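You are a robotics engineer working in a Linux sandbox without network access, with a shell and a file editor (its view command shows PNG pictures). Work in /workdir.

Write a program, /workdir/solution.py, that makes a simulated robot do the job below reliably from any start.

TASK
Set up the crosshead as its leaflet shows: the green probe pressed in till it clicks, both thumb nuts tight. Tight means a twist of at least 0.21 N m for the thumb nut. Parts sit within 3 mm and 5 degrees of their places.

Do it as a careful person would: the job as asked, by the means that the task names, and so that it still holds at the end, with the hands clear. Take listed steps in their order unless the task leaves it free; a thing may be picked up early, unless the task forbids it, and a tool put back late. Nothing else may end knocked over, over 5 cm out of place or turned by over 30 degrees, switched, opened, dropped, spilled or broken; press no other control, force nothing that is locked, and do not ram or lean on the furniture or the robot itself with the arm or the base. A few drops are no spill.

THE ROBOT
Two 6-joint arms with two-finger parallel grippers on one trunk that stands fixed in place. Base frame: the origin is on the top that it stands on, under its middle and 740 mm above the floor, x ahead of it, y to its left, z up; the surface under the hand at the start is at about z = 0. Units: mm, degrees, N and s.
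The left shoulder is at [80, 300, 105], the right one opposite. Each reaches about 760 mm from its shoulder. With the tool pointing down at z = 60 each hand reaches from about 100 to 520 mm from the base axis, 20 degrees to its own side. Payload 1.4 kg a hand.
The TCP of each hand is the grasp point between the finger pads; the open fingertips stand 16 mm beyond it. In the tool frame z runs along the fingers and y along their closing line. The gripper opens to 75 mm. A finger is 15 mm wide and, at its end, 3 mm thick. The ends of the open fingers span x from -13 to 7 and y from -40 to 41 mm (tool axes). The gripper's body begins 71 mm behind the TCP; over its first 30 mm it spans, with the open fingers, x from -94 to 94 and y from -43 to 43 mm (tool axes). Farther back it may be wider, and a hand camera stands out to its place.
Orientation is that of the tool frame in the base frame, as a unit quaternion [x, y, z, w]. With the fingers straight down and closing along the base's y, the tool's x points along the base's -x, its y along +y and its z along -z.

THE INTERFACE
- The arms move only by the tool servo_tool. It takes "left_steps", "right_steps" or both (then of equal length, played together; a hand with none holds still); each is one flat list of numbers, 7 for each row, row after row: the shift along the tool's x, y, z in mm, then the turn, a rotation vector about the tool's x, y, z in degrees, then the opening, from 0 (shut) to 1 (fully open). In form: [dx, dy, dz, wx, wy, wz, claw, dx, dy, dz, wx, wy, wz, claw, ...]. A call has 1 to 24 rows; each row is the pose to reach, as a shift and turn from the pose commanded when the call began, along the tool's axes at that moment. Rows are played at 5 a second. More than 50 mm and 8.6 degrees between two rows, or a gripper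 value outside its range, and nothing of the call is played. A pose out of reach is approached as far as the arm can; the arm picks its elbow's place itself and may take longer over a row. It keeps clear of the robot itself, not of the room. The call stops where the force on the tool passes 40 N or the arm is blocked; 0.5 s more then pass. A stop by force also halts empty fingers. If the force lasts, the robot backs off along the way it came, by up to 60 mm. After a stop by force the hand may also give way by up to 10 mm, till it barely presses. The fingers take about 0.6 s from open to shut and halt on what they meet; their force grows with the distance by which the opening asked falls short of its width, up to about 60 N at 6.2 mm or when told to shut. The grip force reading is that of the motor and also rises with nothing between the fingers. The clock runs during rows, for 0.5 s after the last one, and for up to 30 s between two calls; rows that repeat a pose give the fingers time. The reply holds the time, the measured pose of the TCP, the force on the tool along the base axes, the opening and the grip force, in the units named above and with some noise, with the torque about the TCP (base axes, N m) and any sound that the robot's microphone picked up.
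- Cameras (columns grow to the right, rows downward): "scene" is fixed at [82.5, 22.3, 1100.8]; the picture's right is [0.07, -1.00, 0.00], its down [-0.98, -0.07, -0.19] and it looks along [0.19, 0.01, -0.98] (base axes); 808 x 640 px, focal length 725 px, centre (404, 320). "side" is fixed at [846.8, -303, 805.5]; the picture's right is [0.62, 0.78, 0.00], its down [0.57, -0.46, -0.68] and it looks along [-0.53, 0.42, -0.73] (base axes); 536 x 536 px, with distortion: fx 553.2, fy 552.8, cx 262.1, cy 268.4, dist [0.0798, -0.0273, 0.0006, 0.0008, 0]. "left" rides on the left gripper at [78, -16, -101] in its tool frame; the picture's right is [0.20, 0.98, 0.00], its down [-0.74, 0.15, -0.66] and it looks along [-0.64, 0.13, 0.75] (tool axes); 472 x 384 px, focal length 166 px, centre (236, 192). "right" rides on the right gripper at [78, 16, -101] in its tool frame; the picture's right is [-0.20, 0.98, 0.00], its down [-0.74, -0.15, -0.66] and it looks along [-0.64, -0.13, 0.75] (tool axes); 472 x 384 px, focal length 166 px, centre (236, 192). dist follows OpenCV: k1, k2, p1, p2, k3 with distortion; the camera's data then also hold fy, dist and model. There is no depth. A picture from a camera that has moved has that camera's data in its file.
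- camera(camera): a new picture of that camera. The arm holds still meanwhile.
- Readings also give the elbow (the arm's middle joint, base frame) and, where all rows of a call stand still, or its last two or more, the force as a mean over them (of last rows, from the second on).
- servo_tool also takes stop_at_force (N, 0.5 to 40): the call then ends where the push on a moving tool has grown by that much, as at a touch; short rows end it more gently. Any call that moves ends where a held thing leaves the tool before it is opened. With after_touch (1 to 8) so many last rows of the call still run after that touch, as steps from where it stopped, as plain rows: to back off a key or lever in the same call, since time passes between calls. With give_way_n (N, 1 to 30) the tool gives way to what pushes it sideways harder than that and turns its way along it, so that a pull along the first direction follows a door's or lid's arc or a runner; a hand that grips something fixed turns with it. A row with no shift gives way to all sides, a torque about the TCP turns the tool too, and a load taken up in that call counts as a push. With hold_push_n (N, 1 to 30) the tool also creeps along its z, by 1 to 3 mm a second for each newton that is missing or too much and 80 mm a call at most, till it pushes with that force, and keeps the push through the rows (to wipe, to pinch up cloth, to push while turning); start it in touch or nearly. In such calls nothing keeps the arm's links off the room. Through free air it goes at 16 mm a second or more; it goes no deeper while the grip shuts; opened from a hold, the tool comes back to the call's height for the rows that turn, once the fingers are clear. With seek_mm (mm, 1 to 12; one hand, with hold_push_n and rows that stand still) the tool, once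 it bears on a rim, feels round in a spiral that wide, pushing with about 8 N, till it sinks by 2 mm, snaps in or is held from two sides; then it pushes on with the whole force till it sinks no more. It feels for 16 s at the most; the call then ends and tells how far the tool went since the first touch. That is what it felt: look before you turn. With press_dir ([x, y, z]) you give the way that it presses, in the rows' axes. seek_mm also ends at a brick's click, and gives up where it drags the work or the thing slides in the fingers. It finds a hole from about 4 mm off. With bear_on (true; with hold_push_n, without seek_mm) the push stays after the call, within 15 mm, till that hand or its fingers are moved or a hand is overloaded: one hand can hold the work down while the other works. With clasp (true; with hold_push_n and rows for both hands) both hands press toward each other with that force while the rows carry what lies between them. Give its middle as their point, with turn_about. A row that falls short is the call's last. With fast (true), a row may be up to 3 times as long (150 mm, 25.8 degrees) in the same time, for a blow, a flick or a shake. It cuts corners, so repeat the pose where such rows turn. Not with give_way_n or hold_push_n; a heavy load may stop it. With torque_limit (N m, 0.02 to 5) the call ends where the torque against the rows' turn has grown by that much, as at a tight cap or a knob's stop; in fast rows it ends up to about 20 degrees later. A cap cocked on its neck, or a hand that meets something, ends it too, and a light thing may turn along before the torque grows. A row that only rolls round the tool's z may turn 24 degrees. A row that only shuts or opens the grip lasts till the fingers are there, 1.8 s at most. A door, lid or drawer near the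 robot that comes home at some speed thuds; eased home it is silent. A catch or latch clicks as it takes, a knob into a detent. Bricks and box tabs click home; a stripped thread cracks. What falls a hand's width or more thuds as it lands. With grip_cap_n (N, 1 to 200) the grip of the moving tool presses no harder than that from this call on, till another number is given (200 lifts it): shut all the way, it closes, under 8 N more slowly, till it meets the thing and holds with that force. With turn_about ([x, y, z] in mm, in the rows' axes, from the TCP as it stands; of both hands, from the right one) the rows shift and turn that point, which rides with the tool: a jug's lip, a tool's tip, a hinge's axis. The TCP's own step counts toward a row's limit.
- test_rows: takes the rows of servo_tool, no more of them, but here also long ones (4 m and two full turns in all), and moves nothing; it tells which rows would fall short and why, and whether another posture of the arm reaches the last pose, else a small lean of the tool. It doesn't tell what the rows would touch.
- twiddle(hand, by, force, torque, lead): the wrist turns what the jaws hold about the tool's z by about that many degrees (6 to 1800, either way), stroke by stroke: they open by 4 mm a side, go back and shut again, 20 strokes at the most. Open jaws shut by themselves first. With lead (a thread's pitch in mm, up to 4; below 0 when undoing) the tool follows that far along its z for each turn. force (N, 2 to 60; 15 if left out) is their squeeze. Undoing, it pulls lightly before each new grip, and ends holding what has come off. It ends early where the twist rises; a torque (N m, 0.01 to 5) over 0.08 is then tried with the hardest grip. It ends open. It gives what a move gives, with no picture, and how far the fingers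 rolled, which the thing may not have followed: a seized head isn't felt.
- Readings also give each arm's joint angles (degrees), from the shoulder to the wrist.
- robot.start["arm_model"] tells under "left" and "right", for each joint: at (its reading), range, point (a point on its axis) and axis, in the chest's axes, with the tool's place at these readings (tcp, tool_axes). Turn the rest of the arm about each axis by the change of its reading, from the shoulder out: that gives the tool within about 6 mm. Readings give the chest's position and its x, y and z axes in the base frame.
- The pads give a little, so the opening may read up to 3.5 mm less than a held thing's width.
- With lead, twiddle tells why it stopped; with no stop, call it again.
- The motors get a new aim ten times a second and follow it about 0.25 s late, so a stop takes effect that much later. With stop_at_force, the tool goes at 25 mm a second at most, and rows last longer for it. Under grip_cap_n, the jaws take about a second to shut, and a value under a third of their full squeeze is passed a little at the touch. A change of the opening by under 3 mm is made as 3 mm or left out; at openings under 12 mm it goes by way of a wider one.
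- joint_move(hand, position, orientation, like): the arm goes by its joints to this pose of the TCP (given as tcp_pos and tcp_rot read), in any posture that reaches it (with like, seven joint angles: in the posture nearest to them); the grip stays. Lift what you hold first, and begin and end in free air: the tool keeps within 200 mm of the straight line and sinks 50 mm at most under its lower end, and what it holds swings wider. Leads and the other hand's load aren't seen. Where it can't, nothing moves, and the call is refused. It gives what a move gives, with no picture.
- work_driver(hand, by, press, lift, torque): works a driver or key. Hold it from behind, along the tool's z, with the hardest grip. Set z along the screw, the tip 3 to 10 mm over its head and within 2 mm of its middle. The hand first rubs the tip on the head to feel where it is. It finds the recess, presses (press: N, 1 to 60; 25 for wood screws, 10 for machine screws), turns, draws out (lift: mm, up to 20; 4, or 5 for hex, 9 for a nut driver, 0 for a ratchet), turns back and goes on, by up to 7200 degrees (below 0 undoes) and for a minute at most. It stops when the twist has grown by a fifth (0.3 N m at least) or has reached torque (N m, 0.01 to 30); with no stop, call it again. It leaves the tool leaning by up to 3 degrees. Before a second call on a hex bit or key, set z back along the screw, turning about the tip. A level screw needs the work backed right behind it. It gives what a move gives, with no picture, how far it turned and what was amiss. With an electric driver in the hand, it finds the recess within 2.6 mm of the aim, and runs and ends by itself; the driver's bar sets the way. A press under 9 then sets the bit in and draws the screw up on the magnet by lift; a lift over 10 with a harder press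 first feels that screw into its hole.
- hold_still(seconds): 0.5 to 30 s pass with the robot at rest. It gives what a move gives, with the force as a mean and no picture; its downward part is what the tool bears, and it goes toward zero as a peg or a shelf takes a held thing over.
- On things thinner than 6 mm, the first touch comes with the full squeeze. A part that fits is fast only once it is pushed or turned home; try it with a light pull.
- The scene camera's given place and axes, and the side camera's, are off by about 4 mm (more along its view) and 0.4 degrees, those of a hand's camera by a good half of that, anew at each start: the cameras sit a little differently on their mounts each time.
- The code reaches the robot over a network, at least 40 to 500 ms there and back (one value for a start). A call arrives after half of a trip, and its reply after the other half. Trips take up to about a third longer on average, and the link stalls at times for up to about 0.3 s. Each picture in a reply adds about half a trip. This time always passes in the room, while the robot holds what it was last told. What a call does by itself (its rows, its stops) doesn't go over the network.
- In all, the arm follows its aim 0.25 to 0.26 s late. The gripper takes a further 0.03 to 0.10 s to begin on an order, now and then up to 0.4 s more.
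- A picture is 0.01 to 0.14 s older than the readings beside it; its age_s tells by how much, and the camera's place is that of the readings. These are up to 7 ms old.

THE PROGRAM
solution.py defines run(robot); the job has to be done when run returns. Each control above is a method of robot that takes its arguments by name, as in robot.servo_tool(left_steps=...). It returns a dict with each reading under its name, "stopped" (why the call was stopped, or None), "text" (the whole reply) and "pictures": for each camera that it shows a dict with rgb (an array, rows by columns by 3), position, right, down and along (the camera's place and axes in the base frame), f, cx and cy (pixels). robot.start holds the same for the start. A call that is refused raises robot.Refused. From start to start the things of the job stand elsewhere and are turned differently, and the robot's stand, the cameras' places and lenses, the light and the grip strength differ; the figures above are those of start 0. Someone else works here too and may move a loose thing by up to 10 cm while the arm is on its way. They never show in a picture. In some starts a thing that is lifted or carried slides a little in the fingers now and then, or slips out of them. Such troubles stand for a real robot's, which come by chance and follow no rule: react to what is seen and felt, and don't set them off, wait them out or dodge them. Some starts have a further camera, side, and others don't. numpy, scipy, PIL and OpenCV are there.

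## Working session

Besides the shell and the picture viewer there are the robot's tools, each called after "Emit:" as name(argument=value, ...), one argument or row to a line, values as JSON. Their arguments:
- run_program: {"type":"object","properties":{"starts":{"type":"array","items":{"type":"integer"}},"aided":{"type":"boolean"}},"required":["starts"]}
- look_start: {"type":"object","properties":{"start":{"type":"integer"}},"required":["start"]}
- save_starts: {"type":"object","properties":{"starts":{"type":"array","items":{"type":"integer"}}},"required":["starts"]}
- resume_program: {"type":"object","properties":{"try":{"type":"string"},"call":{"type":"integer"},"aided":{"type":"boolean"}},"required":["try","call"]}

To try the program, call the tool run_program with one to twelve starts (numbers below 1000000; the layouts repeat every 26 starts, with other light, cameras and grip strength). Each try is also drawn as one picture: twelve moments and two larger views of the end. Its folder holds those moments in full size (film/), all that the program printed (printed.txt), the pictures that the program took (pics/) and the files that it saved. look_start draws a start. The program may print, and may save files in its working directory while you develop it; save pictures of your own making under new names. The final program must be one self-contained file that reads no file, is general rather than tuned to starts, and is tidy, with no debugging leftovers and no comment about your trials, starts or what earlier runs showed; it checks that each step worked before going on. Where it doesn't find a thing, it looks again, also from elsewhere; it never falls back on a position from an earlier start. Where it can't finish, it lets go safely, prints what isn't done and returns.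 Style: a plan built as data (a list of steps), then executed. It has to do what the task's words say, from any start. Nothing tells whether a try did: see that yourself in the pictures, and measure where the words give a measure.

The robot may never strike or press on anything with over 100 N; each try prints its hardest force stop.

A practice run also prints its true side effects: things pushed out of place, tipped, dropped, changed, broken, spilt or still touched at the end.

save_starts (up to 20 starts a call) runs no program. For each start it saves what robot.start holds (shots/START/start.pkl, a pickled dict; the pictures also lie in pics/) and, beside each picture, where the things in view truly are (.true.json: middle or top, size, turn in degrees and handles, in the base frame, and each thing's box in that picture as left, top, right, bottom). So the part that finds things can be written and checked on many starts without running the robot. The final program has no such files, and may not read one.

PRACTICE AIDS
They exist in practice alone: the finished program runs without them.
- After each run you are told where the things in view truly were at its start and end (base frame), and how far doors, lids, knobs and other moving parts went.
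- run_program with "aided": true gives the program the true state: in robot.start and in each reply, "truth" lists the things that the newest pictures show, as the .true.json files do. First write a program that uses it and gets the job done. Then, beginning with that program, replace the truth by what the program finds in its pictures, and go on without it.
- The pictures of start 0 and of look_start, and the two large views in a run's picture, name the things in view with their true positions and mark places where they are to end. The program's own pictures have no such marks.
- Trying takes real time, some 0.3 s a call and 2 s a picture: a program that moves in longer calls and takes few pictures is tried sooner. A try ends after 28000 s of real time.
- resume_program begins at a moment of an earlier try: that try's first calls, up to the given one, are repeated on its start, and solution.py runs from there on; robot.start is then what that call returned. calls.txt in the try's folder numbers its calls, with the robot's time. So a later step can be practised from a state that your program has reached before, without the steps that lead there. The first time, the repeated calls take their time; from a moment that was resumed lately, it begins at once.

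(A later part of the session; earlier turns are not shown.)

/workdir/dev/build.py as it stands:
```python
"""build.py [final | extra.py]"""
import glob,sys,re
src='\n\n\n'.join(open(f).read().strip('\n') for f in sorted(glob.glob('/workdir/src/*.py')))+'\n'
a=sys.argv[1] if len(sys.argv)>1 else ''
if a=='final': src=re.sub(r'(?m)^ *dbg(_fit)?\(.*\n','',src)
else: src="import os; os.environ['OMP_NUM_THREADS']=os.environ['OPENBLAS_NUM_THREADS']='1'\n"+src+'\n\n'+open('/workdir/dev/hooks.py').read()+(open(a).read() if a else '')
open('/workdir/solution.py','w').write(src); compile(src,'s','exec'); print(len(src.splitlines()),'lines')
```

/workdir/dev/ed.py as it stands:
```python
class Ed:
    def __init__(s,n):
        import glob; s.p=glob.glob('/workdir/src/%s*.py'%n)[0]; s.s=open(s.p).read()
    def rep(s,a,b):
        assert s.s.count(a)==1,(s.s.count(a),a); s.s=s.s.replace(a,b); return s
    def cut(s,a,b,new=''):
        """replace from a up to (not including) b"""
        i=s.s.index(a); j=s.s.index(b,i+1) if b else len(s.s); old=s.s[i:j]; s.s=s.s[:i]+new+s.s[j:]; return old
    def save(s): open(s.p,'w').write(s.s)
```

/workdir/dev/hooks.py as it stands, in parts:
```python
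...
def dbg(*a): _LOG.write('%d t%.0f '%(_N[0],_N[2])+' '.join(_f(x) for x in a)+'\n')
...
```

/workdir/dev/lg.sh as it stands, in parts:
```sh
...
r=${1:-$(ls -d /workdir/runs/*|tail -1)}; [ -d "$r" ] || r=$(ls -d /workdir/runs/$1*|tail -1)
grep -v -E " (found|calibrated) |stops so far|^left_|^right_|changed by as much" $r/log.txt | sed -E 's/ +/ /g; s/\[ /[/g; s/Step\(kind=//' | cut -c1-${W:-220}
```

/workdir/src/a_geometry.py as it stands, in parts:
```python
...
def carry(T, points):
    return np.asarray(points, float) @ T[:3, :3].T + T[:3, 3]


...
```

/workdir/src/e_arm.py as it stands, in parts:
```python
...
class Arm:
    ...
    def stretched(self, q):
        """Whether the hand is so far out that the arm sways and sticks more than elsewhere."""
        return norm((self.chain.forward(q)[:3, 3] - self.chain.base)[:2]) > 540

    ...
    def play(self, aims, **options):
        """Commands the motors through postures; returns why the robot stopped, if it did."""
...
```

Emit:
run_program(
  starts=[279,45,97,253,227,201,149,240],
)

```text
start 279: the program ran to its end; ended at 184 s after 91 calls; force stops 0; side effects: none; picture: runs/071_start279/film.png
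truly, at the start (base frame, mm): flow sleeve middle [277.0, 608.0, 20.0], turned 95.0 degrees; brass guider middle [441.0, 282.0, 22.0], turned -78.0 degrees; melt ring middle [414.0, 410.0, 8.0], turned 46.0 degrees; die carrier middle [184.0, 351.0, 11.0], turned -156.0 degrees; nosed die middle [431.0, 495.0, 13.0], turned -80.0 degrees; clamp plate middle [318.0, 23.0, 5.0], turned 21.0 degrees; thrust collar middle [327.0, -120.0, 5.0], turned 97.0 degrees; thrust collar middle [480.0, 209.0, 5.0], turned 140.0 degrees; cartridge heater middle [499.0, -130.0, 29.0], turned -94.0 degrees; cartridge heater middle [408.0, 67.0, 29.0], turned -56.0 degrees; cartridge heater middle [226.0, 19.0, 29.0], turned 116.0 degrees; cartridge heater middle [439.0, 194.0, 29.0], turned 98.0 degrees; thumb nut middle [682.0, 22.0, 7.0], turned -31.0 degrees; thumb nut middle [565.0, -14.0, 7.0], turned -114.0 degrees; heat probe middle [470.0, 95.0, 45.0], turned -90.0 degrees; crosshead leaflet middle [653.0, 283.0, 133.0], turned -93.0 degrees
truly, at the end (base frame, mm): flow sleeve middle [277.0, 608.0, 20.0], turned 95.0 degrees; brass guider middle [441.0, 282.0, 22.0], turned -78.0 degrees; melt ring middle [414.0, 410.0, 8.0], turned 46.0 degrees; die carrier middle [184.0, 351.0, 11.0], turned -156.0 degrees; nosed die middle [431.0, 495.0, 13.0], turned -80.0 degrees; clamp plate middle [318.0, 23.0, 5.0], turned 21.0 degrees; thrust collar middle [327.0, -120.0, 5.0], turned 97.0 degrees; thrust collar middle [480.0, 209.0, 5.0], turned 140.0 degrees; cartridge heater middle [499.0, -130.0, 29.0], turned -94.0 degrees; cartridge heater middle [408.0, 67.0, 29.0], turned -56.0 degrees; cartridge heater middle [226.0, 19.0, 29.0], turned 116.0 degrees; cartridge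 heater middle [439.0, 194.0, 29.0], turned 98.0 degrees; thumb nut middle [144.0, 164.0, 7.0], turned 29.0 degrees; thumb nut middle [299.0, 404.0, 7.0], turned -80.0 degrees; heat probe middle [470.0, 95.0, 45.0], turned -90.0 degrees

start 45: the program ran to its end; ended at 204 s after 107 calls; force stops 0; side effects: none; picture: runs/071_start45/film.png
truly, at the start (base frame, mm): flow sleeve middle [277.0, 608.0, 20.0], turned 95.0 degrees; brass guider middle [441.0, 282.0, 22.0], turned -78.0 degrees; melt ring middle [414.0, 410.0, 8.0], turned 46.0 degrees; die carrier middle [184.0, 351.0, 11.0], turned -156.0 degrees; nosed die middle [431.0, 495.0, 13.0], turned -80.0 degrees; clamp plate middle [318.0, 23.0, 5.0], turned 21.0 degrees; thrust collar middle [327.0, -120.0, 5.0], turned 97.0 degrees; thrust collar middle [480.0, 209.0, 5.0], turned 140.0 degrees; cartridge heater middle [499.0, -130.0, 29.0], turned -94.0 degrees; cartridge heater middle [408.0, 67.0, 29.0], turned -56.0 degrees; cartridge heater middle [226.0, 19.0, 29.0], turned 116.0 degrees; cartridge heater middle [439.0, 194.0, 29.0], turned 98.0 degrees; thumb nut middle [682.0, 22.0, 7.0], turned -31.0 degrees; thumb nut middle [565.0, -14.0, 7.0], turned -114.0 degrees; heat probe middle [470.0, 95.0, 45.0], turned -90.0 degrees; crosshead leaflet middle [653.0, 283.0, 133.0], turned -93.0 degrees
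truly, at the end (base frame, mm): flow sleeve middle [277.0, 608.0, 20.0], turned 95.0 degrees; brass guider middle [441.0, 282.0, 22.0], turned -78.0 degrees; melt ring middle [414.0, 410.0, 8.0], turned 46.0 degrees; die carrier middle [184.0, 351.0, 11.0], turned -156.0 degrees; nosed die middle [431.0, 495.0, 13.0], turned -80.0 degrees; clamp plate middle [318.0, 23.0, 5.0], turned 21.0 degrees; thrust collar middle [327.0, -120.0, 5.0], turned 97.0 degrees; thrust collar middle [480.0, 209.0, 5.0], turned 140.0 degrees; cartridge heater middle [499.0, -130.0, 29.0], turned -94.0 degrees; cartridge heater middle [408.0, 67.0, 29.0], turned -56.0 degrees; cartridge heater middle [226.0, 19.0, 29.0], turned 116.0 degrees; cartridge heater middle [439.0, 194.0, 29.0], turned 98.0 degrees; thumb nut middle [141.0, 76.0, 7.0], turned 34.0 degrees; thumb nut middle [168.0, 154.0, 7.0], turned -33.0 degrees; heat probe middle [470.0, 95.0, 45.0], turned -90.0 degrees

start 97: the program ran to its end; ended at 252 s after 129 calls; force stops 0; side effects: none; picture: runs/071_start97/film.png
truly, at the start (base frame, mm): flow sleeve middle [277.0, 608.0, 20.0], turned 95.0 degrees; brass guider middle [441.0, 282.0, 22.0], turned -78.0 degrees; melt ring middle [414.0, 410.0, 8.0], turned 46.0 degrees; die carrier middle [184.0, 351.0, 11.0], turned -156.0 degrees; nosed die middle [431.0, 495.0, 13.0], turned -80.0 degrees; clamp plate middle [318.0, 23.0, 5.0], turned 21.0 degrees; thrust collar middle [327.0, -120.0, 5.0], turned 97.0 degrees; thrust collar middle [480.0, 209.0, 5.0], turned 140.0 degrees; cartridge heater middle [499.0, -130.0, 29.0], turned -94.0 degrees; cartridge heater middle [408.0, 67.0, 29.0], turned -56.0 degrees; cartridge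 heater middle [226.0, 19.0, 29.0], turned 116.0 degrees; cartridge heater middle [439.0, 194.0, 29.0], turned 98.0 degrees; thumb nut middle [682.0, 22.0, 7.0], turned -31.0 degrees; thumb nut middle [565.0, -14.0, 7.0], turned -114.0 degrees; heat probe middle [470.0, 95.0, 45.0], turned -90.0 degrees; crosshead leaflet middle [653.0, 283.0, 133.0], turned -93.0 degrees
truly, at the end (base frame, mm): flow sleeve middle [277.0, 608.0, 20.0], turned 95.0 degrees; brass guider middle [441.0, 282.0, 22.0], turned -78.0 degrees; melt ring middle [414.0, 410.0, 8.0], turned 46.0 degrees; die carrier middle [184.0, 351.0, 11.0], turned -156.0 degrees; nosed die middle [431.0, 495.0, 13.0], turned -80.0 degrees; clamp plate middle [318.0, 23.0, 5.0], turned 21.0 degrees; thrust collar middle [327.0, -120.0, 5.0], turned 97.0 degrees; thrust collar middle [480.0, 209.0, 5.0], turned 140.0 degrees; cartridge heater middle [499.0, -130.0, 29.0], turned -94.0 degrees; cartridge heater middle [408.0, 67.0, 29.0], turned -56.0 degrees; cartridge heater middle [226.0, 19.0, 29.0], turned 116.0 degrees; cartridge heater middle [439.0, 194.0, 29.0], turned 98.0 degrees; thumb nut middle [317.0, -253.0, 7.0], turned 68.0 degrees; thumb nut middle [168.0, 96.0, 7.0], turned -154.0 degrees; heat probe middle [470.0, 95.0, 45.0], turned -90.0 degrees

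start 253: the program ran to its end; ended at 177 s after 98 calls; force stops 1, the hardest at 46 N; side effects: none; picture: runs/071_start253/film.png
truly, at the start (base frame, mm): flow sleeve middle [277.0, 608.0, 20.0], turned 95.0 degrees; brass guider middle [441.0, 282.0, 22.0], turned -78.0 degrees; melt ring middle [414.0, 410.0, 8.0], turned 46.0 degrees; die carrier middle [184.0, 351.0, 11.0], turned -156.0 degrees; nosed die middle [431.0, 495.0, 13.0], turned -80.0 degrees; clamp plate middle [318.0, 23.0, 5.0], turned 21.0 degrees; thrust collar middle [327.0, -120.0, 5.0], turned 97.0 degrees; thrust collar middle [480.0, 209.0, 5.0], turned 140.0 degrees; cartridge heater middle [499.0, -130.0, 29.0], turned -94.0 degrees; cartridge heater middle [408.0, 67.0, 29.0], turned -56.0 degrees; cartridge heater middle [226.0, 19.0, 29.0], turned 116.0 degrees; cartridge heater middle [439.0, 194.0, 29.0], turned 98.0 degrees; thumb nut middle [682.0, 22.0, 7.0], turned -31.0 degrees; thumb nut middle [565.0, -14.0, 7.0], turned -114.0 degrees; heat probe middle [470.0, 95.0, 45.0], turned -90.0 degrees; crosshead leaflet middle [653.0, 283.0, 133.0], turned -93.0 degrees
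truly, at the end (base frame, mm): flow sleeve middle [277.0, 608.0, 20.0], turned 95.0 degrees; brass guider middle [441.0, 282.0, 22.0], turned -78.0 degrees; melt ring middle [414.0, 410.0, 8.0], turned 46.0 degrees; die carrier middle [184.0, 351.0, 11.0], turned -156.0 degrees; nosed die middle [431.0, 495.0, 13.0], turned -80.0 degrees; clamp plate middle [318.0, 23.0, 5.0], turned 21.0 degrees; thrust collar middle [327.0, -120.0, 5.0], turned 97.0 degrees; thrust collar middle [480.0, 209.0, 5.0], turned 140.0 degrees; cartridge heater middle [499.0, -130.0, 29.0], turned -94.0 degrees; cartridge heater middle [408.0, 67.0, 29.0], turned -56.0 degrees; cartridge heater middle [226.0, 19.0, 29.0], turned 116.0 degrees; cartridge heater middle [439.0, 194.0, 29.0], turned 98.0 degrees; thumb nut middle [198.0, 212.0, 7.0], turned 18.0 degrees; thumb nut middle [168.0, 148.0, 7.0], turned -36.0 degrees; heat probe middle [470.0, 95.0, 45.0], turned -90.0 degrees

start 227: the program ran to its end; ended at 175 s after 92 calls; force stops 0; side effects: none; picture: runs/071_start227/film.png
truly, at the start (base frame, mm): flow sleeve middle [277.0, 608.0, 20.0], turned 95.0 degrees; brass guider middle [441.0, 282.0, 22.0], turned -78.0 degrees; melt ring middle [414.0, 410.0, 8.0], turned 46.0 degrees; die carrier middle [184.0, 351.0, 11.0], turned -156.0 degrees; nosed die middle [431.0, 495.0, 13.0], turned -80.0 degrees; clamp plate middle [318.0, 23.0, 5.0], turned 21.0 degrees; thrust collar middle [327.0, -120.0, 5.0], turned 97.0 degrees; thrust collar middle [480.0, 209.0, 5.0], turned 140.0 degrees; cartridge heater middle [499.0, -130.0, 29.0], turned -94.0 degrees; cartridge heater middle [408.0, 67.0, 29.0], turned -56.0 degrees; cartridge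 heater middle [226.0, 19.0, 29.0], turned 116.0 degrees; cartridge heater middle [439.0, 194.0, 29.0], turned 98.0 degrees; thumb nut middle [682.0, 22.0, 7.0], turned -31.0 degrees; thumb nut middle [565.0, -14.0, 7.0], turned -114.0 degrees; heat probe middle [470.0, 95.0, 45.0], turned -90.0 degrees; crosshead leaflet middle [653.0, 283.0, 133.0], turned -93.0 degrees
truly, at the end (base frame, mm): flow sleeve middle [277.0, 608.0, 20.0], turned 95.0 degrees; brass guider middle [441.0, 282.0, 22.0], turned -78.0 degrees; melt ring middle [414.0, 410.0, 8.0], turned 46.0 degrees; die carrier middle [184.0, 351.0, 11.0], turned -156.0 degrees; nosed die middle [431.0, 495.0, 13.0], turned -80.0 degrees; clamp plate middle [318.0, 23.0, 5.0], turned 21.0 degrees; thrust collar middle [327.0, -120.0, 5.0], turned 97.0 degrees; thrust collar middle [480.0, 209.0, 5.0], turned 140.0 degrees; cartridge heater middle [499.0, -130.0, 29.0], turned -94.0 degrees; cartridge heater middle [408.0, 67.0, 29.0], turned -56.0 degrees; cartridge heater middle [226.0, 19.0, 29.0], turned 116.0 degrees; cartridge heater middle [439.0, 194.0, 29.0], turned 98.0 degrees; thumb nut middle [188.0, 224.0, 7.0], turned 35.0 degrees; thumb nut middle [155.0, 124.0, 7.0], turned -138.0 degrees; heat probe middle [470.0, 95.0, 45.0], turned -90.0 degrees

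start 201: the program ran to its end; ended at 195 s after 87 calls; force stops 0; side effects: none; picture: runs/071_start201/film.png
truly, at the start (base frame, mm): flow sleeve middle [277.0, 608.0, 20.0], turned 95.0 degrees; brass guider middle [441.0, 282.0, 22.0], turned -78.0 degrees; melt ring middle [414.0, 410.0, 8.0], turned 46.0 degrees; die carrier middle [184.0, 351.0, 11.0], turned -156.0 degrees; nosed die middle [431.0, 495.0, 13.0], turned -80.0 degrees; clamp plate middle [318.0, 23.0, 5.0], turned 21.0 degrees; thrust collar middle [327.0, -120.0, 5.0], turned 97.0 degrees; thrust collar middle [480.0, 209.0, 5.0], turned 140.0 degrees; cartridge heater middle [499.0, -130.0, 29.0], turned -94.0 degrees; cartridge heater middle [408.0, 67.0, 29.0], turned -56.0 degrees; cartridge heater middle [226.0, 19.0, 29.0], turned 116.0 degrees; cartridge heater middle [439.0, 194.0, 29.0], turned 98.0 degrees; thumb nut middle [682.0, 22.0, 7.0], turned -31.0 degrees; thumb nut middle [565.0, -14.0, 7.0], turned -114.0 degrees; heat probe middle [470.0, 95.0, 45.0], turned -90.0 degrees; crosshead leaflet middle [653.0, 283.0, 133.0], turned -93.0 degrees
truly, at the end (base frame, mm): flow sleeve middle [277.0, 608.0, 20.0], turned 95.0 degrees; brass guider middle [441.0, 282.0, 22.0], turned -78.0 degrees; melt ring middle [414.0, 410.0, 8.0], turned 46.0 degrees; die carrier middle [184.0, 351.0, 11.0], turned -156.0 degrees; nosed die middle [431.0, 495.0, 13.0], turned -80.0 degrees; clamp plate middle [318.0, 23.0, 5.0], turned 21.0 degrees; thrust collar middle [327.0, -120.0, 5.0], turned 97.0 degrees; thrust collar middle [480.0, 209.0, 5.0], turned 140.0 degrees; cartridge heater middle [499.0, -130.0, 29.0], turned -94.0 degrees; cartridge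 heater middle [408.0, 67.0, 29.0], turned -56.0 degrees; cartridge heater middle [226.0, 19.0, 29.0], turned 116.0 degrees; cartridge heater middle [439.0, 194.0, 29.0], turned 98.0 degrees; thumb nut middle [189.0, 212.0, 7.0], turned 35.0 degrees; thumb nut middle [159.0, 148.0, 7.0], turned -34.0 degrees; heat probe middle [470.0, 95.0, 45.0], turned -90.0 degrees

start 149: the program ran to its end; ended at 369 s after 160 calls; force stops 0; side effects: none; picture: runs/071_start149/film.png
truly, at the start (base frame, mm): flow sleeve middle [277.0, 608.0, 20.0], turned 95.0 degrees; brass guider middle [441.0, 282.0, 22.0], turned -78.0 degrees; melt ring middle [414.0, 410.0, 8.0], turned 46.0 degrees; die carrier middle [184.0, 351.0, 11.0], turned -156.0 degrees; nosed die middle [431.0, 495.0, 13.0], turned -80.0 degrees; clamp plate middle [318.0, 23.0, 5.0], turned 21.0 degrees; thrust collar middle [327.0, -120.0, 5.0], turned 97.0 degrees; thrust collar middle [480.0, 209.0, 5.0], turned 140.0 degrees; cartridge heater middle [499.0, -130.0, 29.0], turned -94.0 degrees; cartridge heater middle [408.0, 67.0, 29.0], turned -56.0 degrees; cartridge heater middle [226.0, 19.0, 29.0], turned 116.0 degrees; cartridge heater middle [439.0, 194.0, 29.0], turned 98.0 degrees; thumb nut middle [682.0, 22.0, 7.0], turned -31.0 degrees; thumb nut middle [565.0, -14.0, 7.0], turned -114.0 degrees; heat probe middle [470.0, 95.0, 45.0], turned -90.0 degrees; crosshead leaflet middle [653.0, 283.0, 133.0], turned -93.0 degrees
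truly, at the end (base frame, mm): flow sleeve middle [277.0, 608.0, 20.0], turned 95.0 degrees; brass guider middle [441.0, 282.0, 22.0], turned -78.0 degrees; melt ring middle [414.0, 410.0, 8.0], turned 46.0 degrees; die carrier middle [184.0, 351.0, 11.0], turned -156.0 degrees; nosed die middle [431.0, 495.0, 13.0], turned -80.0 degrees; clamp plate middle [318.0, 23.0, 5.0], turned 21.0 degrees; thrust collar middle [327.0, -120.0, 5.0], turned 97.0 degrees; thrust collar middle [480.0, 209.0, 5.0], turned 140.0 degrees; cartridge heater middle [499.0, -130.0, 29.0], turned -94.0 degrees; cartridge heater middle [408.0, 67.0, 29.0], turned -56.0 degrees; cartridge heater middle [226.0, 19.0, 29.0], turned 116.0 degrees; cartridge heater middle [439.0, 194.0, 29.0], turned 98.0 degrees; thumb nut middle [142.0, 26.0, 7.0], turned 58.0 degrees; thumb nut middle [264.0, 73.0, 7.0], turned -94.0 degrees; heat probe middle [470.0, 95.0, 45.0], turned -90.0 degrees

start 240: the program ran to its end; ended at 689 s after 214 calls; force stops 0; side effects: none; picture: runs/071_start240/film.png
truly, at the start (base frame, mm): flow sleeve middle [278.0, -59.0, 20.0], turned 22.0 degrees; brass guider middle [164.0, -105.0, 22.0], turned -130.0 degrees; melt ring middle [413.0, -1.0, 8.0], turned 141.0 degrees; die carrier middle [379.0, 172.0, 11.0], turned 48.0 degrees; nosed die middle [346.0, 58.0, 13.0], turned 62.0 degrees; clamp plate middle [259.0, -361.0, 5.0], turned 22.0 degrees; thrust collar middle [386.0, -341.0, 5.0], turned -93.0 degrees; thrust collar middle [497.0, -43.0, 5.0], turned -73.0 degrees; cartridge heater middle [462.0, -250.0, 29.0], turned -135.0 degrees; cartridge heater middle [487.0, -122.0, 29.0], turned -105.0 degrees;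 cartridge heater middle [660.0, -359.0, 29.0], turned -143.0 degrees; cartridge heater middle [386.0, -406.0, 29.0], turned 83.0 degrees; thumb nut middle [759.0, -179.0, 7.0], turned -142.0 degrees; thumb nut middle [719.0, -416.0, 7.0], turned 29.0 degrees; heat probe middle [548.0, -166.0, 45.0], turned -45.0 degrees; tooling clipboard middle [244.0, 392.0, 6.0], turned -38.0 degrees
truly, at the end (base frame, mm): flow sleeve middle [278.0, -59.0, 20.0], turned 22.0 degrees; brass guider middle [164.0, -105.0, 22.0], turned -130.0 degrees; melt ring middle [413.0, -1.0, 8.0], turned 141.0 degrees; die carrier middle [379.0, 172.0, 11.0], turned 48.0 degrees; nosed die middle [346.0, 58.0, 13.0], turned 62.0 degrees; clamp plate middle [259.0, -361.0, 5.0], turned 22.0 degrees; thrust collar middle [386.0, -341.0, 5.0], turned -93.0 degrees; thrust collar middle [497.0, -43.0, 5.0], turned -73.0 degrees; cartridge heater middle [462.0, -250.0, 29.0], turned -135.0 degrees; cartridge heater middle [487.0, -122.0, 29.0], turned -105.0 degrees; cartridge heater middle [660.0, -359.0, 29.0], turned -143.0 degrees; cartridge heater middle [386.0, -406.0, 29.0], turned 83.0 degrees; thumb nut middle [515.0, -331.0, 7.0], turned 158.0 degrees; thumb nut middle [246.0, -271.0, 7.0], turned 81.0 degrees; heat probe middle [548.0, -166.0, 45.0], turned -45.0 degrees
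```

```bash
cd /workdir; for s in 279 45 97 253 227 201 149 240; do echo "=== $s"; grep -E "hold nut|TROUBLE|MISJ|rake|shut|RESULT|STOPPED|unsteady" runs/071_start$s/log.txt | sed -E 's/ +/ /g' | cut -c1-110; done; echo; grep -v -E " (found|calibrated|option|examined) " runs/071_start253/log.txt | sed -E 's/ +/ /g' | grep -B22 -A6 STOPPED | cut -c1-170
```

```text
=== 279
36 t84 hold nut left 20.74 tilt 45 [3.89 0. 9.39] -85 -10 bank -0.00
45 t100 shut 26.80 55.70 [-0.84 0.06 -0.21 -0.06 0.18 -0.27] [ 0.79 -0.21 0.47]
60 t118 hold nut right 19.21 tilt 53 [5.03 0. 9.86] 20 bank 0.17
75 t152 shut 29.40 56.10 [ 0.18 0.14 0.53 -0.07 0.14 0.01] [-1.41 -0.62 0.29]
88 t176 RESULT nuts 2
=== 45
15 t48 unsteady [2.38 1.81 0.43]
17 t49 unsteady [2.64 1.72 0.24]
19 t51 unsteady [ 2.4 1.81 -0.1 ]
46 t106 hold nut left 7.74 tilt 45 [3.89 0. 9.39] -80 -10 bank -0.00
57 t121 shut 28.40 55.90 [ 0.43 -0.52 -0.3 0.11 -0. -0.13] [-0.98 0.19 0.02]
70 t137 hold nut right 19.99 tilt 53 [5.03 0. 9.86] 15 bank 0.17
75 t156 unsteady [-1.73 3.61 -0.2 ]
85 t169 shut 29.70 56.40 [-0.96 0.35 0.51 -0.01 -0.16 0.34] [0.82 0.66 0.63]
87 t170 unsteady [-0.65 2.47 0.57]
89 t171 unsteady [-0.55 2.47 0.37]
91 t173 unsteady [-0.65 2.47 0.37]
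104 t194 RESULT nuts 2
=== 97
36 t87 hold nut left 12.95 tilt 45 [3.89 0. 9.39] -80 -10 bank 0.00
48 t102 shut 28.20 56.10 [-0.04 0.27 -0.91 -0.02 0.11 -0.13] [ 0.31 -0.03 0.54]
59 t116 hold nut right 19.22 tilt 53 [5.03 0. 9.86] 20 bank 0.17
74 t146 shut 29.60 56.30 [-0.77 0.11 -0.73 -0.09 -0.04 -0.05] [-1.27 -0.72 0.24]
79 t154 STOPPED stopped in row 7 (right hand): the held thing left the tool; the commanded pose is now the mea
79 t154 TROUBLE the nut slipped out of the fingers
96 t205 hold nut right 4.30 tilt -132 [-4.28 0. 8.94] 40 bank -0.00
107 t218 shut 26.90 56.50 [ 0.68 -0.25 -0.61 -0.38 -0.01 0.1 ] [-1.61 0.05 0.01]
127 t245 RESULT nuts 2
=== 253
32 t76 hold nut left 12.91 tilt 50 [4.66 0. 9.71] -80 -10 bank 0.00
43 t89 shut 28.30 56.10 [-2.3 0.85 0.03 -0.2 -0.33 0.43] [-0.23 0.75 0.49]
57 t108 STOPPED stopped in row 9 (left hand): the force on the tool passed its limit at 46 N (the readings are
60 t111 hold nut right 22.01 tilt 53 [5.03 0. 9.86] 15 bank 0.17
80 t146 shut 29.10 56.00 [ 2.2 -1.72 1.18 0.2 0.33 -0.03] [0.25 0.09 0.33]
94 t168 RESULT nuts 2
=== 227
32 t78 hold nut left 9.41 tilt 45 [3.89 0. 9.39] -80 -10 bank -0.00
50 t99 shut 26.80 56.40 [-2.69 0.04 -1.98 -0.07 -0.19 0.23] [-0.44 0.02 0.8 ]
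63 t115 hold nut right 23.20 tilt 53 [5.03 0. 9.86] 15 bank 0.17
73 t141 shut 29.60 56.10 [1.18 0.08 0.47 0.04 0.12 0.22] [0.93 0.02 0.61]
88 t164 RESULT nuts 2
=== 201
32 t87 hold nut left 7.74 tilt 45 [3.89 0. 9.39] -80 -10 bank 0.00
43 t105 shut 28.30 56.10 [-0.06 0.47 0.69 0.01 0.01 0.2 ] [ 0.72 -0.39 0.73]
56 t125 hold nut right 25.82 tilt 53 [5.03 0. 9.86] 15 bank 0.17
63 t150 unsteady [-0.28 -1.69 -3.92]
70 t160 shut 29.40 55.90 [-0.55 0.83 -0.2 -0.1 -0.17 0.08] [-0.42 -0.41 0.17]
84 t185 RESULT nuts 2
=== 149
23 t62 unsteady [0.41 2.64 1.37]
25 t63 unsteady [0.24 2.61 1.47]
27 t64 unsteady [0.24 2.61 1.47]
42 t92 hold nut left 11.35 tilt 45 [3.89 0. 9.39] -80 -10 bank -0.00
51 t106 shut 28.20 56.10 [-2.22 1.18 -0.91 -0.18 -0.13 0.09] [ 1.92 -0.74 0.7 ]
62 t120 hold nut right 19.26 tilt 53 [5.03 0. 9.86] 20 bank 0.17
74 t146 shut 8.10 55.70 [-6.75 0.57 -1.73 -0.17 -0.96 -0.06] [1. 0.92 0.14]
74 t146 TROUBLE the fingers missed the nut
91 t208 rake right -123.40 [ 0.71 0.5 -0.5 ] [-0.05 0.75 0.66]
93 t242 unsteady [-2.15 1.19 -0.82]
95 t243 unsteady [-2.43 1.41 -0.28]
97 t244 unsteady [-2.53 1.41 -0.28]
123 t319 hold nut right 29.26 tilt 53 [5.03 0. 9.86] 25 bank 0.17
136 t338 shut 27.20 55.90 [-3.11 0.76 -3.32 0.09 -0.21 -0.28] [-2.59 -1.02 -0.62]
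143 t349 unsteady [1.06 1.96 1.38]
145 t350 unsteady [1.06 1.96 1.28]
147 t352 unsteady [1.06 1.96 1.28]
157 t362 RESULT nuts 2
=== 240
32 t72 hold nut right 23.96 tilt 53 [5.03 0. 9.86] 0 bank 0.17
46 t99 shut 27.00 53.50 [ 0.23 -0.53 -0.21 0.29 0. -0.01] [-2.89 1.17 0.07]
59 t117 rake right 178.71 [ 0.88 0.23 -0.42] [0.22 0.58 0.78]
73 t179 rake right 176.73 [ 0.88 0.24 -0.42] [0.22 0.58 0.78]
90 t250 rake right -161.04 [ 0.88 0.24 -0.42] [0.29 0.43 0.85]
107 t322 rake right -156.90 [ 0.85 0.15 -0.5 ] [0.34 0.57 0.75]
123 t388 rake right -123.64 [ 0.81 0.14 -0.57] [0.47 0.43 0.77]
139 t451 rake right -156.77 [ 0.82 -0.01 -0.57] [0.5 0.5 0.71]
153 t517 rake right -153.06 [ 0.79 -0.08 -0.61] [0.53 0.59 0.61]
171 t579 rake right -150.22 [ 0.76 -0.08 -0.64] [0.6 0.44 0.66]
186 t639 hold nut right 41.45 tilt 45 [ 0.39 0. 11.89] 45 bank -0.17
199 t667 shut 26.60 53.70 [-0.09 -0.02 -0.91 0.14 0.09 0.02] [ 1.21 -0.09 0.18]
211 t682 RESULT nuts 2

32 t76 hold nut left 12.91 tilt 50 [4.66 0. 9.71] -80 -10 bank 0.00
33 t80 swept left [ 21.82 33.91 70.4 41.07 52.26 -47.71] [ 0.26 0.67 -0.5 0.2 -0.1 -0.08] [1.16 1.34 3.82] False
34 t80 #13 locate nut agree 0.97 n 63
34 t80 sighted nut [558.42 -10.92 -0.36] [558.11 -10.3 -0. ] 0.97 [558.2 -10.55 -0.15] 0.97
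35 t83 swept left [ 25.16 52.85 55.21 36.06 54.22 -43.72] [ 0.21 0.39 -0.15 -0.06 0.36 -0. ] [-1.1 0.56 -1.58] False
36 t83 #14 locate nut agree 0.84 n 81
36 t83 sighted nut [559.01 -11.41 0.03] [558.98 -11.49 -0.01] 0.79 [558.91 -11.4 0.03] 0.82
36 t83 settling [-2.11 1.62 5.65] [ 0.21 0.39 -0.15 -0.06 0.36 -0. ] [ 1.9 -1.5 0.5]
37 t84 settling [-1.75 0.37 -1.31] [ 0.15 0.19 0.31 -0.81 0.25 -0.16] [-0.4 -0.7 0.7]
38 t85 settling [ 0.06 0.06 -3.26] [ 0.12 -0.02 -0.26 0.04 0.14 -0.32] [ 1.9 -0.1 0.7]
39 t86 settling [-0.48 0.44 -1.44] [ 0.12 -0.19 -0.36 -0.01 0.1 -0.08] [-5.2 2.6 -0.7]
40 t86 settling [1.88 2.04 6.97] [ 0.38 0.3 0.09 -0.5 0.14 0.31] [-3.7 0.8 0. ]
41 t87 settling [-0.5 -0.28 1.64] [ 0.27 0.42 0.07 -0.63 0.2 0.36] [-2.5 1.7 0. ]
42 t88 settling [ 0.44 -0.36 1.53] [ 0.25 0.47 0.09 -0.51 0.23 0.39] [0. 0.7 0.7]
42 t88 at grasp [-1.42 0.35 -0.65 -0.08 -0.13 0.21] [0. 0.7 0.7]
43 t89 shut 28.30 56.10 [-2.3 0.85 0.03 -0.2 -0.33 0.43] [-0.23 0.75 0.49]
45 t90 #15 grip nut agree 0.77 n 72
47 t90 set down [160. 150. 0.] 0.00 [3.36]
48 t94 swept left [ 25.52 53.73 49.68 40.44 54.81 -43.68] [ 0.08 -0.43 0.16 -0.44 -0.11 0.2 ] [ 0.2 -0.4 1.86] True
50 t100 swept left [ 92.68 -19.65 145.51 54.69 144.3 91.46] [0.62 0.2 0.05 0.18 0.67 0.88] [-0.34 -0.48 -1.79] True
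51 t100 #16 grip nut agree 0.59 n 78
51 t100 #17 slid nut agree 0.85 n 76
57 t108 STOPPED stopped in row 9 (left hand): the force on the tool passed its limit at 46 N (the readings are from after the stop); the commanded pose is now the measure
60 t111 NUT DOWN 1
60 t111 NUTS ([678.0, 25.0], 676)
60 t111 hold nut right 22.01 tilt 53 [5.03 0. 9.86] 15 bank 0.17
61 t115 anchored False [101.51 -9.71 144.52 63.86 154.38 110.43] [101.36 -9.86 144.8 63.35 154.53 110.26]
63 t122 swept left [ -0.02 -12.93 58.76 -31.81 91.38 0.51] [-0.15 0.13 0.02 -0.39 -0.02 0.36] [31.87 4.14 -9.33] False
64 t123 anchored False [ 0.28 -14.86 56.46 -29.67 89.89 -0.51] [ 0.01 -14.71 56.15 -29.37 89.73 -0.36]
```

```bash
cd /workdir; grep -v -E " (found|calibrated|option|examined) " runs/071_start149/log.txt | sed -E 's/ +/ /g' | awk '($1>=62 && $1<=75)||($1>=123&&$1<=138)' | cut -c1-170; grep -v -E " (found|calibrated|option|examined) " runs/071_start253/log.txt | sed -E 's/ +/ /g' | awk '($1>=64 && $1<=82)' | cut -c1-170; cd runs; ls 071_start149/*.jpg | tail -14 | tr '\n' ' '
```

```text
62 t120 NUT DOWN 1
62 t120 NUTS ([669.0, 34.0], 664)
62 t120 hold nut right 19.26 tilt 53 [5.03 0. 9.86] 20 bank 0.17
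64 t130 swept left [ -0.29 -14.99 56.86 -30.09 90.19 0.09] [ 0.16 0.11 -0.05 -0.41 0.02 0.05] [-1.29 1.36 0.74] False
66 t138 swept right [30.26 41.72 63.14 16.87 91.29 13.66] [ 0.23 0.68 -0.36 0.55 0.25 0.27] [-1.4 0.82 1.46] False
67 t138 #17 locate nut agree 1.00 n 63
67 t138 sighted nut [668.12 35.93 -0.89] [666.36 35.7 -0.01] 0.98 [667.01 35.83 -0.34] 1.00
68 t141 swept right [26.67 64.31 38.8 19.5 88.55 12.01] [-0.02 -0.52 0.43 -0.58 -0.12 -0.43] [-0.14 -1.04 -4.69] False
69 t141 #18 locate nut agree 0.82 n 80
69 t141 sighted nut [668.19 35.19 -0.6 ] [666.18 34.69 -0.06] 0.74 [668.1 35.14 -0.63] 0.79
69 t141 settling [-0.4 0.72 -0.57] [-0.02 -0.52 0.43 -0.58 -0.12 -0.43] [ 3.6 0.7 -0.9]
70 t142 settling [-0.46 0.11 1.58] [-0.06 -0.59 0.5 -0.63 -0.09 -0.44] [4.2 1.7 0.3]
71 t143 settling [-1.05 2.07 -1.23] [-0.28 -0.62 0.48 -0.52 -0.13 -0.2 ] [ 8.8 5.1 -0.8]
72 t144 settling [ 0.19 -0.99 -1.21] [-0.11 -0.55 0.18 -0.3 -0.08 0.07] [4.8 2. 0.1]
73 t145 settling [ 0.45 -0.42 1.09] [-0.04 -0.43 0.04 -0.16 -0.03 0.31] [-4.2 -1.4 -0.6]
73 t145 at grasp [-1.06 -0.35 -0.49 -0.02 -0.13 -0.16] [-4.2 -1.4 -0.6]
74 t146 shut 8.10 55.70 [-6.75 0.57 -1.73 -0.17 -0.96 -0.06] [1. 0.92 0.14]
74 t146 TROUBLE the fingers missed the nut
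123 t319 NUTS ([664.0, 41.0], 657)
123 t319 hold nut right 29.26 tilt 53 [5.03 0. 9.86] 25 bank 0.17
124 t326 swept right [30. 42.36 61.6 17.81 87.12 10.36] [ 0.17 0.33 -0. 0.01 0.29 0.32] [0.6 0.69 4.04] False
125 t326 #21 locate nut agree 0.98 n 65
125 t326 sighted nut [662.42 42.51 0.77] [663.76 42.87 0.01] 0.97 [663.46 42.77 0.22] 0.98
126 t329 swept right [26.44 65.12 37.2 20.59 84.44 8.64] [-0.1 -0.17 -0.52 0.14 -0.08 -0.32] [-1.3 -1.93 -5.73] False
127 t329 #22 locate nut agree 0.87 n 82
127 t329 sighted nut [664.05 42.05 -0.03] [663.91 42.01 -0. ] 0.89 [663.9 41.99 0. ] 0.89
127 t329 settling [-1.86 -0.17 0.15] [-0.1 -0.17 -0.52 0.14 -0.08 -0.32] [-1.8 -1. 0.6]
128 t330 settling [-0.89 -0.62 -3.15] [-0.12 -0.27 -0.43 0.04 -0.1 -0.44] [-4.1 -2.5 0.2]
129 t331 settling [0.3 1.52 3.5 ] [-0.17 -0.1 -0.26 0.05 0.12 -0.22] [-5.1 -2.9 -1. ]
130 t332 settling [-0.83 -2.22 -5.03] [-0.03 0.07 -1.29 0.6 0.23 -0.09] [1.3 1.5 0.7]
131 t333 settling [2.22 0.74 9.66] [ 0.03 0.54 -0.56 0.61 0.19 -0.05] [-1.4 -1.3 0.5]
132 t334 settling [-0.94 -0.17 -6.3 ] [-0.01 0. -0.28 0.39 0.15 0.11] [8.4 5.2 0.1]
133 t334 settling [ 0.78 -0.07 1.24] [ 0.04 -0.47 0.53 -0.23 0.14 -0.17] [ 6.1 3.1 -0.4]
134 t336 settling [-1.66 -1. -0.72] [ 0.06 -0.59 0.11 -0.54 0.09 -0.38] [ 0.6 -0.1 -0.2]
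135 t336 settling [-0.3 -0.69 -0.87] [ 0.08 -0.35 -0.31 -0.15 0.03 -0.3 ] [-3.3 -2. -0.3]
135 t336 at grasp [ 0.94 -0.63 0.02 0.07 0.05 -0.06] [-3.3 -2. -0.3]
136 t338 shut 27.20 55.90 [-3.11 0.76 -3.32 0.09 -0.21 -0.28] [-2.59 -1.02 -0.62]
138 t339 #23 grip nut agree 0.54 n 75
138 t339 #24 slid nut agree 0.64 n 63
64 t123 anchored False [ 0.28 -14.86 56.46 -29.67 89.89 -0.51] [ 0.01 -14.71 56.15 -29.37 89.73 -0.36]
66 t131 swept right [30.82 43.17 60.68 18.78 95.31 17.19] [0.14 0.38 0.02 0.01 0.11 0.08] [-1.08 -0.58 -1.1 ] False
67 t131 #18 locate nut agree 0.95 n 64
67 t131 sighted nut [673.08 27.23 -0.26] [672.52 27.16 -0.01] 0.92 [672.95 27.21 -0.24] 0.95
68 t137 swept right [27.34 64.66 38.41 19.53 92.36 15.03] [ 0.06 0.22 -0.7 0.21 0.48 -0.05] [ 0.42 -2.94 -5.3 ] False
69 t137 #19 locate nut agree 0.80 n 80
69 t137 sighted nut [671.69 25.9 -0.45] [670.13 25.95 -0.02] 0.67 [671.69 26.07 -0.44] 0.79
69 t137 settling [ 0.56 -0.71 -2.93] [ 0.06 0.22 -0.7 0.21 0.48 -0.05] [ 7.8 4.1 -0.4]
70 t138 settling [ 0. -0.7 -2.76] [ 0.05 -0.41 -0.2 -0.16 0.14 -0.14] [3.6 1.7 1. ]
71 t139 settling [ 0.16 -0.45 -1.55] [ 0.05 -0.36 -0.42 0.08 -0.06 -0.05] [2.1 1.2 0.8]
72 t140 settling [0.53 0.19 4.08] [ 0.02 -0.3 -0.22 0.07 -0.23 -0.02] [1.8 0.2 0.3]
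73 t140 settling [-0.43 -1.17 -2.22] [ 0.18 -0.29 -0.47 0.03 0.16 0.2 ] [-7. -3.1 -0.4]
74 t141 settling [2.06 1.26 5.65] [ 0.21 -0.23 0.08 0.04 0.24 0.07] [-4.6 -3.4 -0.4]
75 t142 settling [-0.15 0.72 3.47] [ 0.14 -0.1 0.5 -0.55 0.18 -0.06] [-8.6 -4.2 -0.6]
76 t143 settling [0.03 1.32 2.23] [ 0.03 -0.06 0.68 -0.56 0.14 -0.2 ] [2.1 0.6 0.5]
77 t144 settling [-1.25 0.68 -3.42] [-0.09 -0.18 0.17 -0.24 0.14 -0.27] [-1.1 -0.3 1.7]
78 t144 settling [1.82 0.4 4.96] [-0.12 -0.07 0.5 -0.18 0.01 -0.15] [4.8 3.1 0.5]
79 t145 settling [ 0.38 -0.94 -1.41] [-0.05 -0.11 0.46 -0.04 -0.05 -0.06] [0.7 0.9 1. ]
79 t145 at grasp [ 0.87 -1.21 0.84 0.09 0.03 -0.02] [0.7 0.9 1. ]
80 t146 shut 29.10 56.00 [ 2.2 -1.72 1.18 0.2 0.33 -0.03] [0.25 0.09 0.33]
82 t147 #20 grip nut agree 0.27 n 59
82 t147 #21 slid nut agree 0.58 n 79
071_start149/f013.jpg 071_start149/f014.jpg 071_start149/f015.jpg 071_start149/f016.jpg 071_start149/f017.jpg 071_start149/f018.jpg 071_start149/f019.jpg 071_start149/f020.jpg 071_start149/f021.jpg 071_start149/f022.jpg 071_start149/f023.jpg 071_start149/f024.jpg 071_start149/f025.jpg 071_start149/f026.jpg 
```

```bash
cd /workdir; python - <<'E'
import sys; sys.path.insert(0,'dev')
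from ed import Ed
e=Ed('e_arm')
e.rep('''            if tries > 4:
                dbg("settling", carry(self.pose, point) - carry(T, point), self.aim - self.q, self.force)
''','''            dbg("settling", tries, carry(self.pose, point) - carry(T, point), self.aim - self.q, self.force)
''')
e.rep("10 if self.stretched(self.q) else 4","8 if self.stretched(self.q) else 4")
e.rep('''        stop = self.play(aims, **options)
        if free and not stop''','''        if free and self.stretched(postures[-1]):
            aims += aims[-1:] * 6  # time for the sway to die down
        stop = self.play(aims, **options)
        if free and not stop''')
e.save()
e=Ed('i_job')
e.rep("fit.agreement < 0.87 * freer.agreement","fit.agreement < 0.96 * freer.agreement")
e.save()
E
python dev/build.py dev/e16.py
```

```text
2428 lines
```

Emit:
run_program(
  starts=[149,253,175,123],
)

```text
start 149: the program ran to its end; ended at 199 s after 95 calls; force stops 0; side effects: none; picture: runs/072_start149/film.png
truly, at the start (base frame, mm): flow sleeve middle [277.0, 608.0, 20.0], turned 95.0 degrees; brass guider middle [441.0, 282.0, 22.0], turned -78.0 degrees; melt ring middle [414.0, 410.0, 8.0], turned 46.0 degrees; die carrier middle [184.0, 351.0, 11.0], turned -156.0 degrees; nosed die middle [431.0, 495.0, 13.0], turned -80.0 degrees; clamp plate middle [318.0, 23.0, 5.0], turned 21.0 degrees; thrust collar middle [327.0, -120.0, 5.0], turned 97.0 degrees; thrust collar middle [480.0, 209.0, 5.0], turned 140.0 degrees; cartridge heater middle [499.0, -130.0, 29.0], turned -94.0 degrees; cartridge heater middle [408.0, 67.0, 29.0], turned -56.0 degrees; cartridge heater middle [226.0, 19.0, 29.0], turned 116.0 degrees; cartridge heater middle [439.0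, 194.0, 29.0], turned 98.0 degrees; thumb nut middle [682.0, 22.0, 7.0], turned -31.0 degrees; thumb nut middle [565.0, -14.0, 7.0], turned -114.0 degrees; heat probe middle [470.0, 95.0, 45.0], turned -90.0 degrees; crosshead leaflet middle [653.0, 283.0, 133.0], turned -93.0 degrees
truly, at the end (base frame, mm): flow sleeve middle [277.0, 608.0, 20.0], turned 95.0 degrees; brass guider middle [441.0, 282.0, 22.0], turned -78.0 degrees; melt ring middle [414.0, 410.0, 8.0], turned 46.0 degrees; die carrier middle [184.0, 351.0, 11.0], turned -156.0 degrees; nosed die middle [431.0, 495.0, 13.0], turned -80.0 degrees; clamp plate middle [318.0, 23.0, 5.0], turned 21.0 degrees; thrust collar middle [327.0, -120.0, 5.0], turned 97.0 degrees; thrust collar middle [480.0, 209.0, 5.0], turned 140.0 degrees; cartridge heater middle [499.0, -130.0, 29.0], turned -94.0 degrees; cartridge heater middle [408.0, 67.0, 29.0], turned -56.0 degrees; cartridge heater middle [226.0, 19.0, 29.0], turned 116.0 degrees; cartridge heater middle [439.0, 194.0, 29.0], turned 98.0 degrees; thumb nut middle [142.0, 24.0, 7.0], turned 10.0 degrees; thumb nut middle [263.0, 75.0, 7.0], turned -73.0 degrees; heat probe middle [470.0, 95.0, 45.0], turned -90.0 degrees

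start 253: the program ran to its end; ended at 249 s after 103 calls; force stops 0; side effects: none; picture: runs/072_start253/film.png
truly, at the start (base frame, mm): flow sleeve middle [277.0, 608.0, 20.0], turned 95.0 degrees; brass guider middle [441.0, 282.0, 22.0], turned -78.0 degrees; melt ring middle [414.0, 410.0, 8.0], turned 46.0 degrees; die carrier middle [184.0, 351.0, 11.0], turned -156.0 degrees; nosed die middle [431.0, 495.0, 13.0], turned -80.0 degrees; clamp plate middle [318.0, 23.0, 5.0], turned 21.0 degrees; thrust collar middle [327.0, -120.0, 5.0], turned 97.0 degrees; thrust collar middle [480.0, 209.0, 5.0], turned 140.0 degrees; cartridge heater middle [499.0, -130.0, 29.0], turned -94.0 degrees; cartridge heater middle [408.0, 67.0, 29.0], turned -56.0 degrees; cartridge heater middle [226.0, 19.0, 29.0], turned 116.0 degrees; cartridge heater middle [439.0, 194.0, 29.0], turned 98.0 degrees; thumb nut middle [682.0, 22.0, 7.0], turned -31.0 degrees; thumb nut middle [565.0, -14.0, 7.0], turned -114.0 degrees; heat probe middle [470.0, 95.0, 45.0], turned -90.0 degrees; crosshead leaflet middle [653.0, 283.0, 133.0], turned -93.0 degrees
truly, at the end (base frame, mm):

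start 175: the program ran to its end; ended at 337 s after 120 calls; force stops 0; side effects: none; picture: runs/072_start175/film.png
truly, at the start (base frame, mm): flow sleeve middle [277.0, 608.0, 20.0], turned 95.0 degrees; brass guider middle [441.0, 282.0, 22.0], turned -78.0 degrees; melt ring middle [414.0, 410.0, 8.0], turned 46.0 degrees; die carrier middle [184.0, 351.0, 11.0], turned -156.0 degrees; nosed die middle [431.0, 495.0, 13.0], turned -80.0 degrees; clamp plate middle [318.0, 23.0, 5.0], turned 21.0 degrees; thrust collar middle [327.0, -120.0, 5.0], turned 97.0 degrees; thrust collar middle [480.0, 209.0, 5.0], turned 140.0 degrees; cartridge heater middle [499.0, -130.0, 29.0], turned -94.0 degrees; cartridge heater middle [408.0, 67.0, 29.0], turned -56.0 degrees; cartridge heater middle [226.0, 19.0, 29.0], turned 116.0 degrees; cartridge heater middle [439.0, 194.0, 29.0], turned 98.0 degrees; thumb nut middle [682.0, 22.0, 7.0], turned -31.0 degrees; thumb nut middle [565.0, -14.0, 7.0], turned -114.0 degrees; heat probe middle [470.0, 95.0, 45.0], turned -90.0 degrees; crosshead leaflet middle [653.0, 283.0, 133.0], turned -93.0 degrees
truly, at the end (base frame, mm): flow sleeve middle [277.0, 608.0, 20.0], turned 95.0 degrees; brass guider middle [441.0, 282.0, 22.0], turned -78.0 degrees; melt ring middle [414.0, 410.0, 8.0], turned 46.0 degrees; die carrier middle [184.0, 351.0, 11.0], turned -156.0 degrees; nosed die middle [431.0, 495.0, 13.0], turned -80.0 degrees; clamp plate middle [318.0, 23.0, 5.0], turned 21.0 degrees; thrust collar middle [327.0, -120.0, 5.0], turned 97.0 degrees; thrust collar middle [480.0, 209.0, 5.0], turned 140.0 degrees; cartridge heater middle [499.0, -130.0, 29.0], turned -94.0 degrees;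 cartridge heater middle [408.0, 67.0, 29.0], turned -56.0 degrees; cartridge heater middle [226.0, 19.0, 29.0], turned 116.0 degrees; cartridge heater middle [439.0, 194.0, 29.0], turned 98.0 degrees; thumb nut middle [180.0, 93.0, 7.0], turned -9.0 degrees; thumb nut middle [177.0, 176.0, 7.0], turned -52.0 degrees; heat probe middle [470.0, 95.0, 45.0], turned -90.0 degrees

start 123: the program ran to its end; ended at 215 s after 91 calls; force stops 0; side effects: none; picture: runs/072_start123/film.png
truly, at the start (base frame, mm): flow sleeve middle [277.0, 608.0, 20.0], turned 95.0 degrees; brass guider middle [441.0, 282.0, 22.0], turned -78.0 degrees; melt ring middle [414.0, 410.0, 8.0], turned 46.0 degrees; die carrier middle [184.0, 351.0, 11.0], turned -156.0 degrees; nosed die middle [431.0, 495.0, 13.0], turned -80.0 degrees; clamp plate middle [318.0, 23.0, 5.0], turned 21.0 degrees; thrust collar middle [327.0, -120.0, 5.0], turned 97.0 degrees; thrust collar middle [480.0, 209.0, 5.0], turned 140.0 degrees; cartridge heater middle [499.0, -130.0, 29.0], turned -94.0 degrees; cartridge heater middle [408.0, 67.0, 29.0], turned -56.0 degrees; cartridge heater middle [226.0, 19.0, 29.0], turned 116.0 degrees; cartridge heater middle [439.0, 194.0, 29.0], turned 98.0 degrees; thumb nut middle [682.0, 22.0, 7.0], turned -31.0 degrees; thumb nut middle [565.0, -14.0, 7.0], turned -114.0 degrees; heat probe middle [470.0, 95.0, 45.0], turned -90.0 degrees; crosshead leaflet middle [653.0, 283.0, 133.0], turned -93.0 degrees
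truly, at the end (base frame, mm): flow sleeve middle [277.0, 608.0, 20.0], turned 95.0 degrees; brass guider middle [441.0, 282.0, 22.0], turned -78.0 degrees; melt ring middle [414.0, 410.0, 8.0], turned 46.0 degrees; die carrier middle [184.0, 351.0, 11.0], turned -156.0 degrees; nosed die middle [431.0, 495.0, 13.0], turned -80.0 degrees; clamp plate middle [318.0, 23.0, 5.0], turned 21.0 degrees; thrust collar middle [327.0, -120.0, 5.0], turned 97.0 degrees; thrust collar middle [480.0, 209.0, 5.0], turned 140.0 degrees; cartridge heater middle [499.0, -130.0, 29.0], turned -94.0 degrees; cartridge heater middle [408.0, 67.0, 29.0], turned -56.0 degrees; cartridge heater middle [226.0, 19.0, 29.0], turned 116.0 degrees; cartridge heater middle [439.0, 194.0, 29.0], turned 98.0 degrees; thumb nut middle [170.0, 222.0, 7.0], turned 70.0 degrees; thumb nut middle [289.0, 426.0, 7.0], turned -34.0 degrees; heat probe middle [470.0, 95.0, 45.0], turned -90.0 degrees
```

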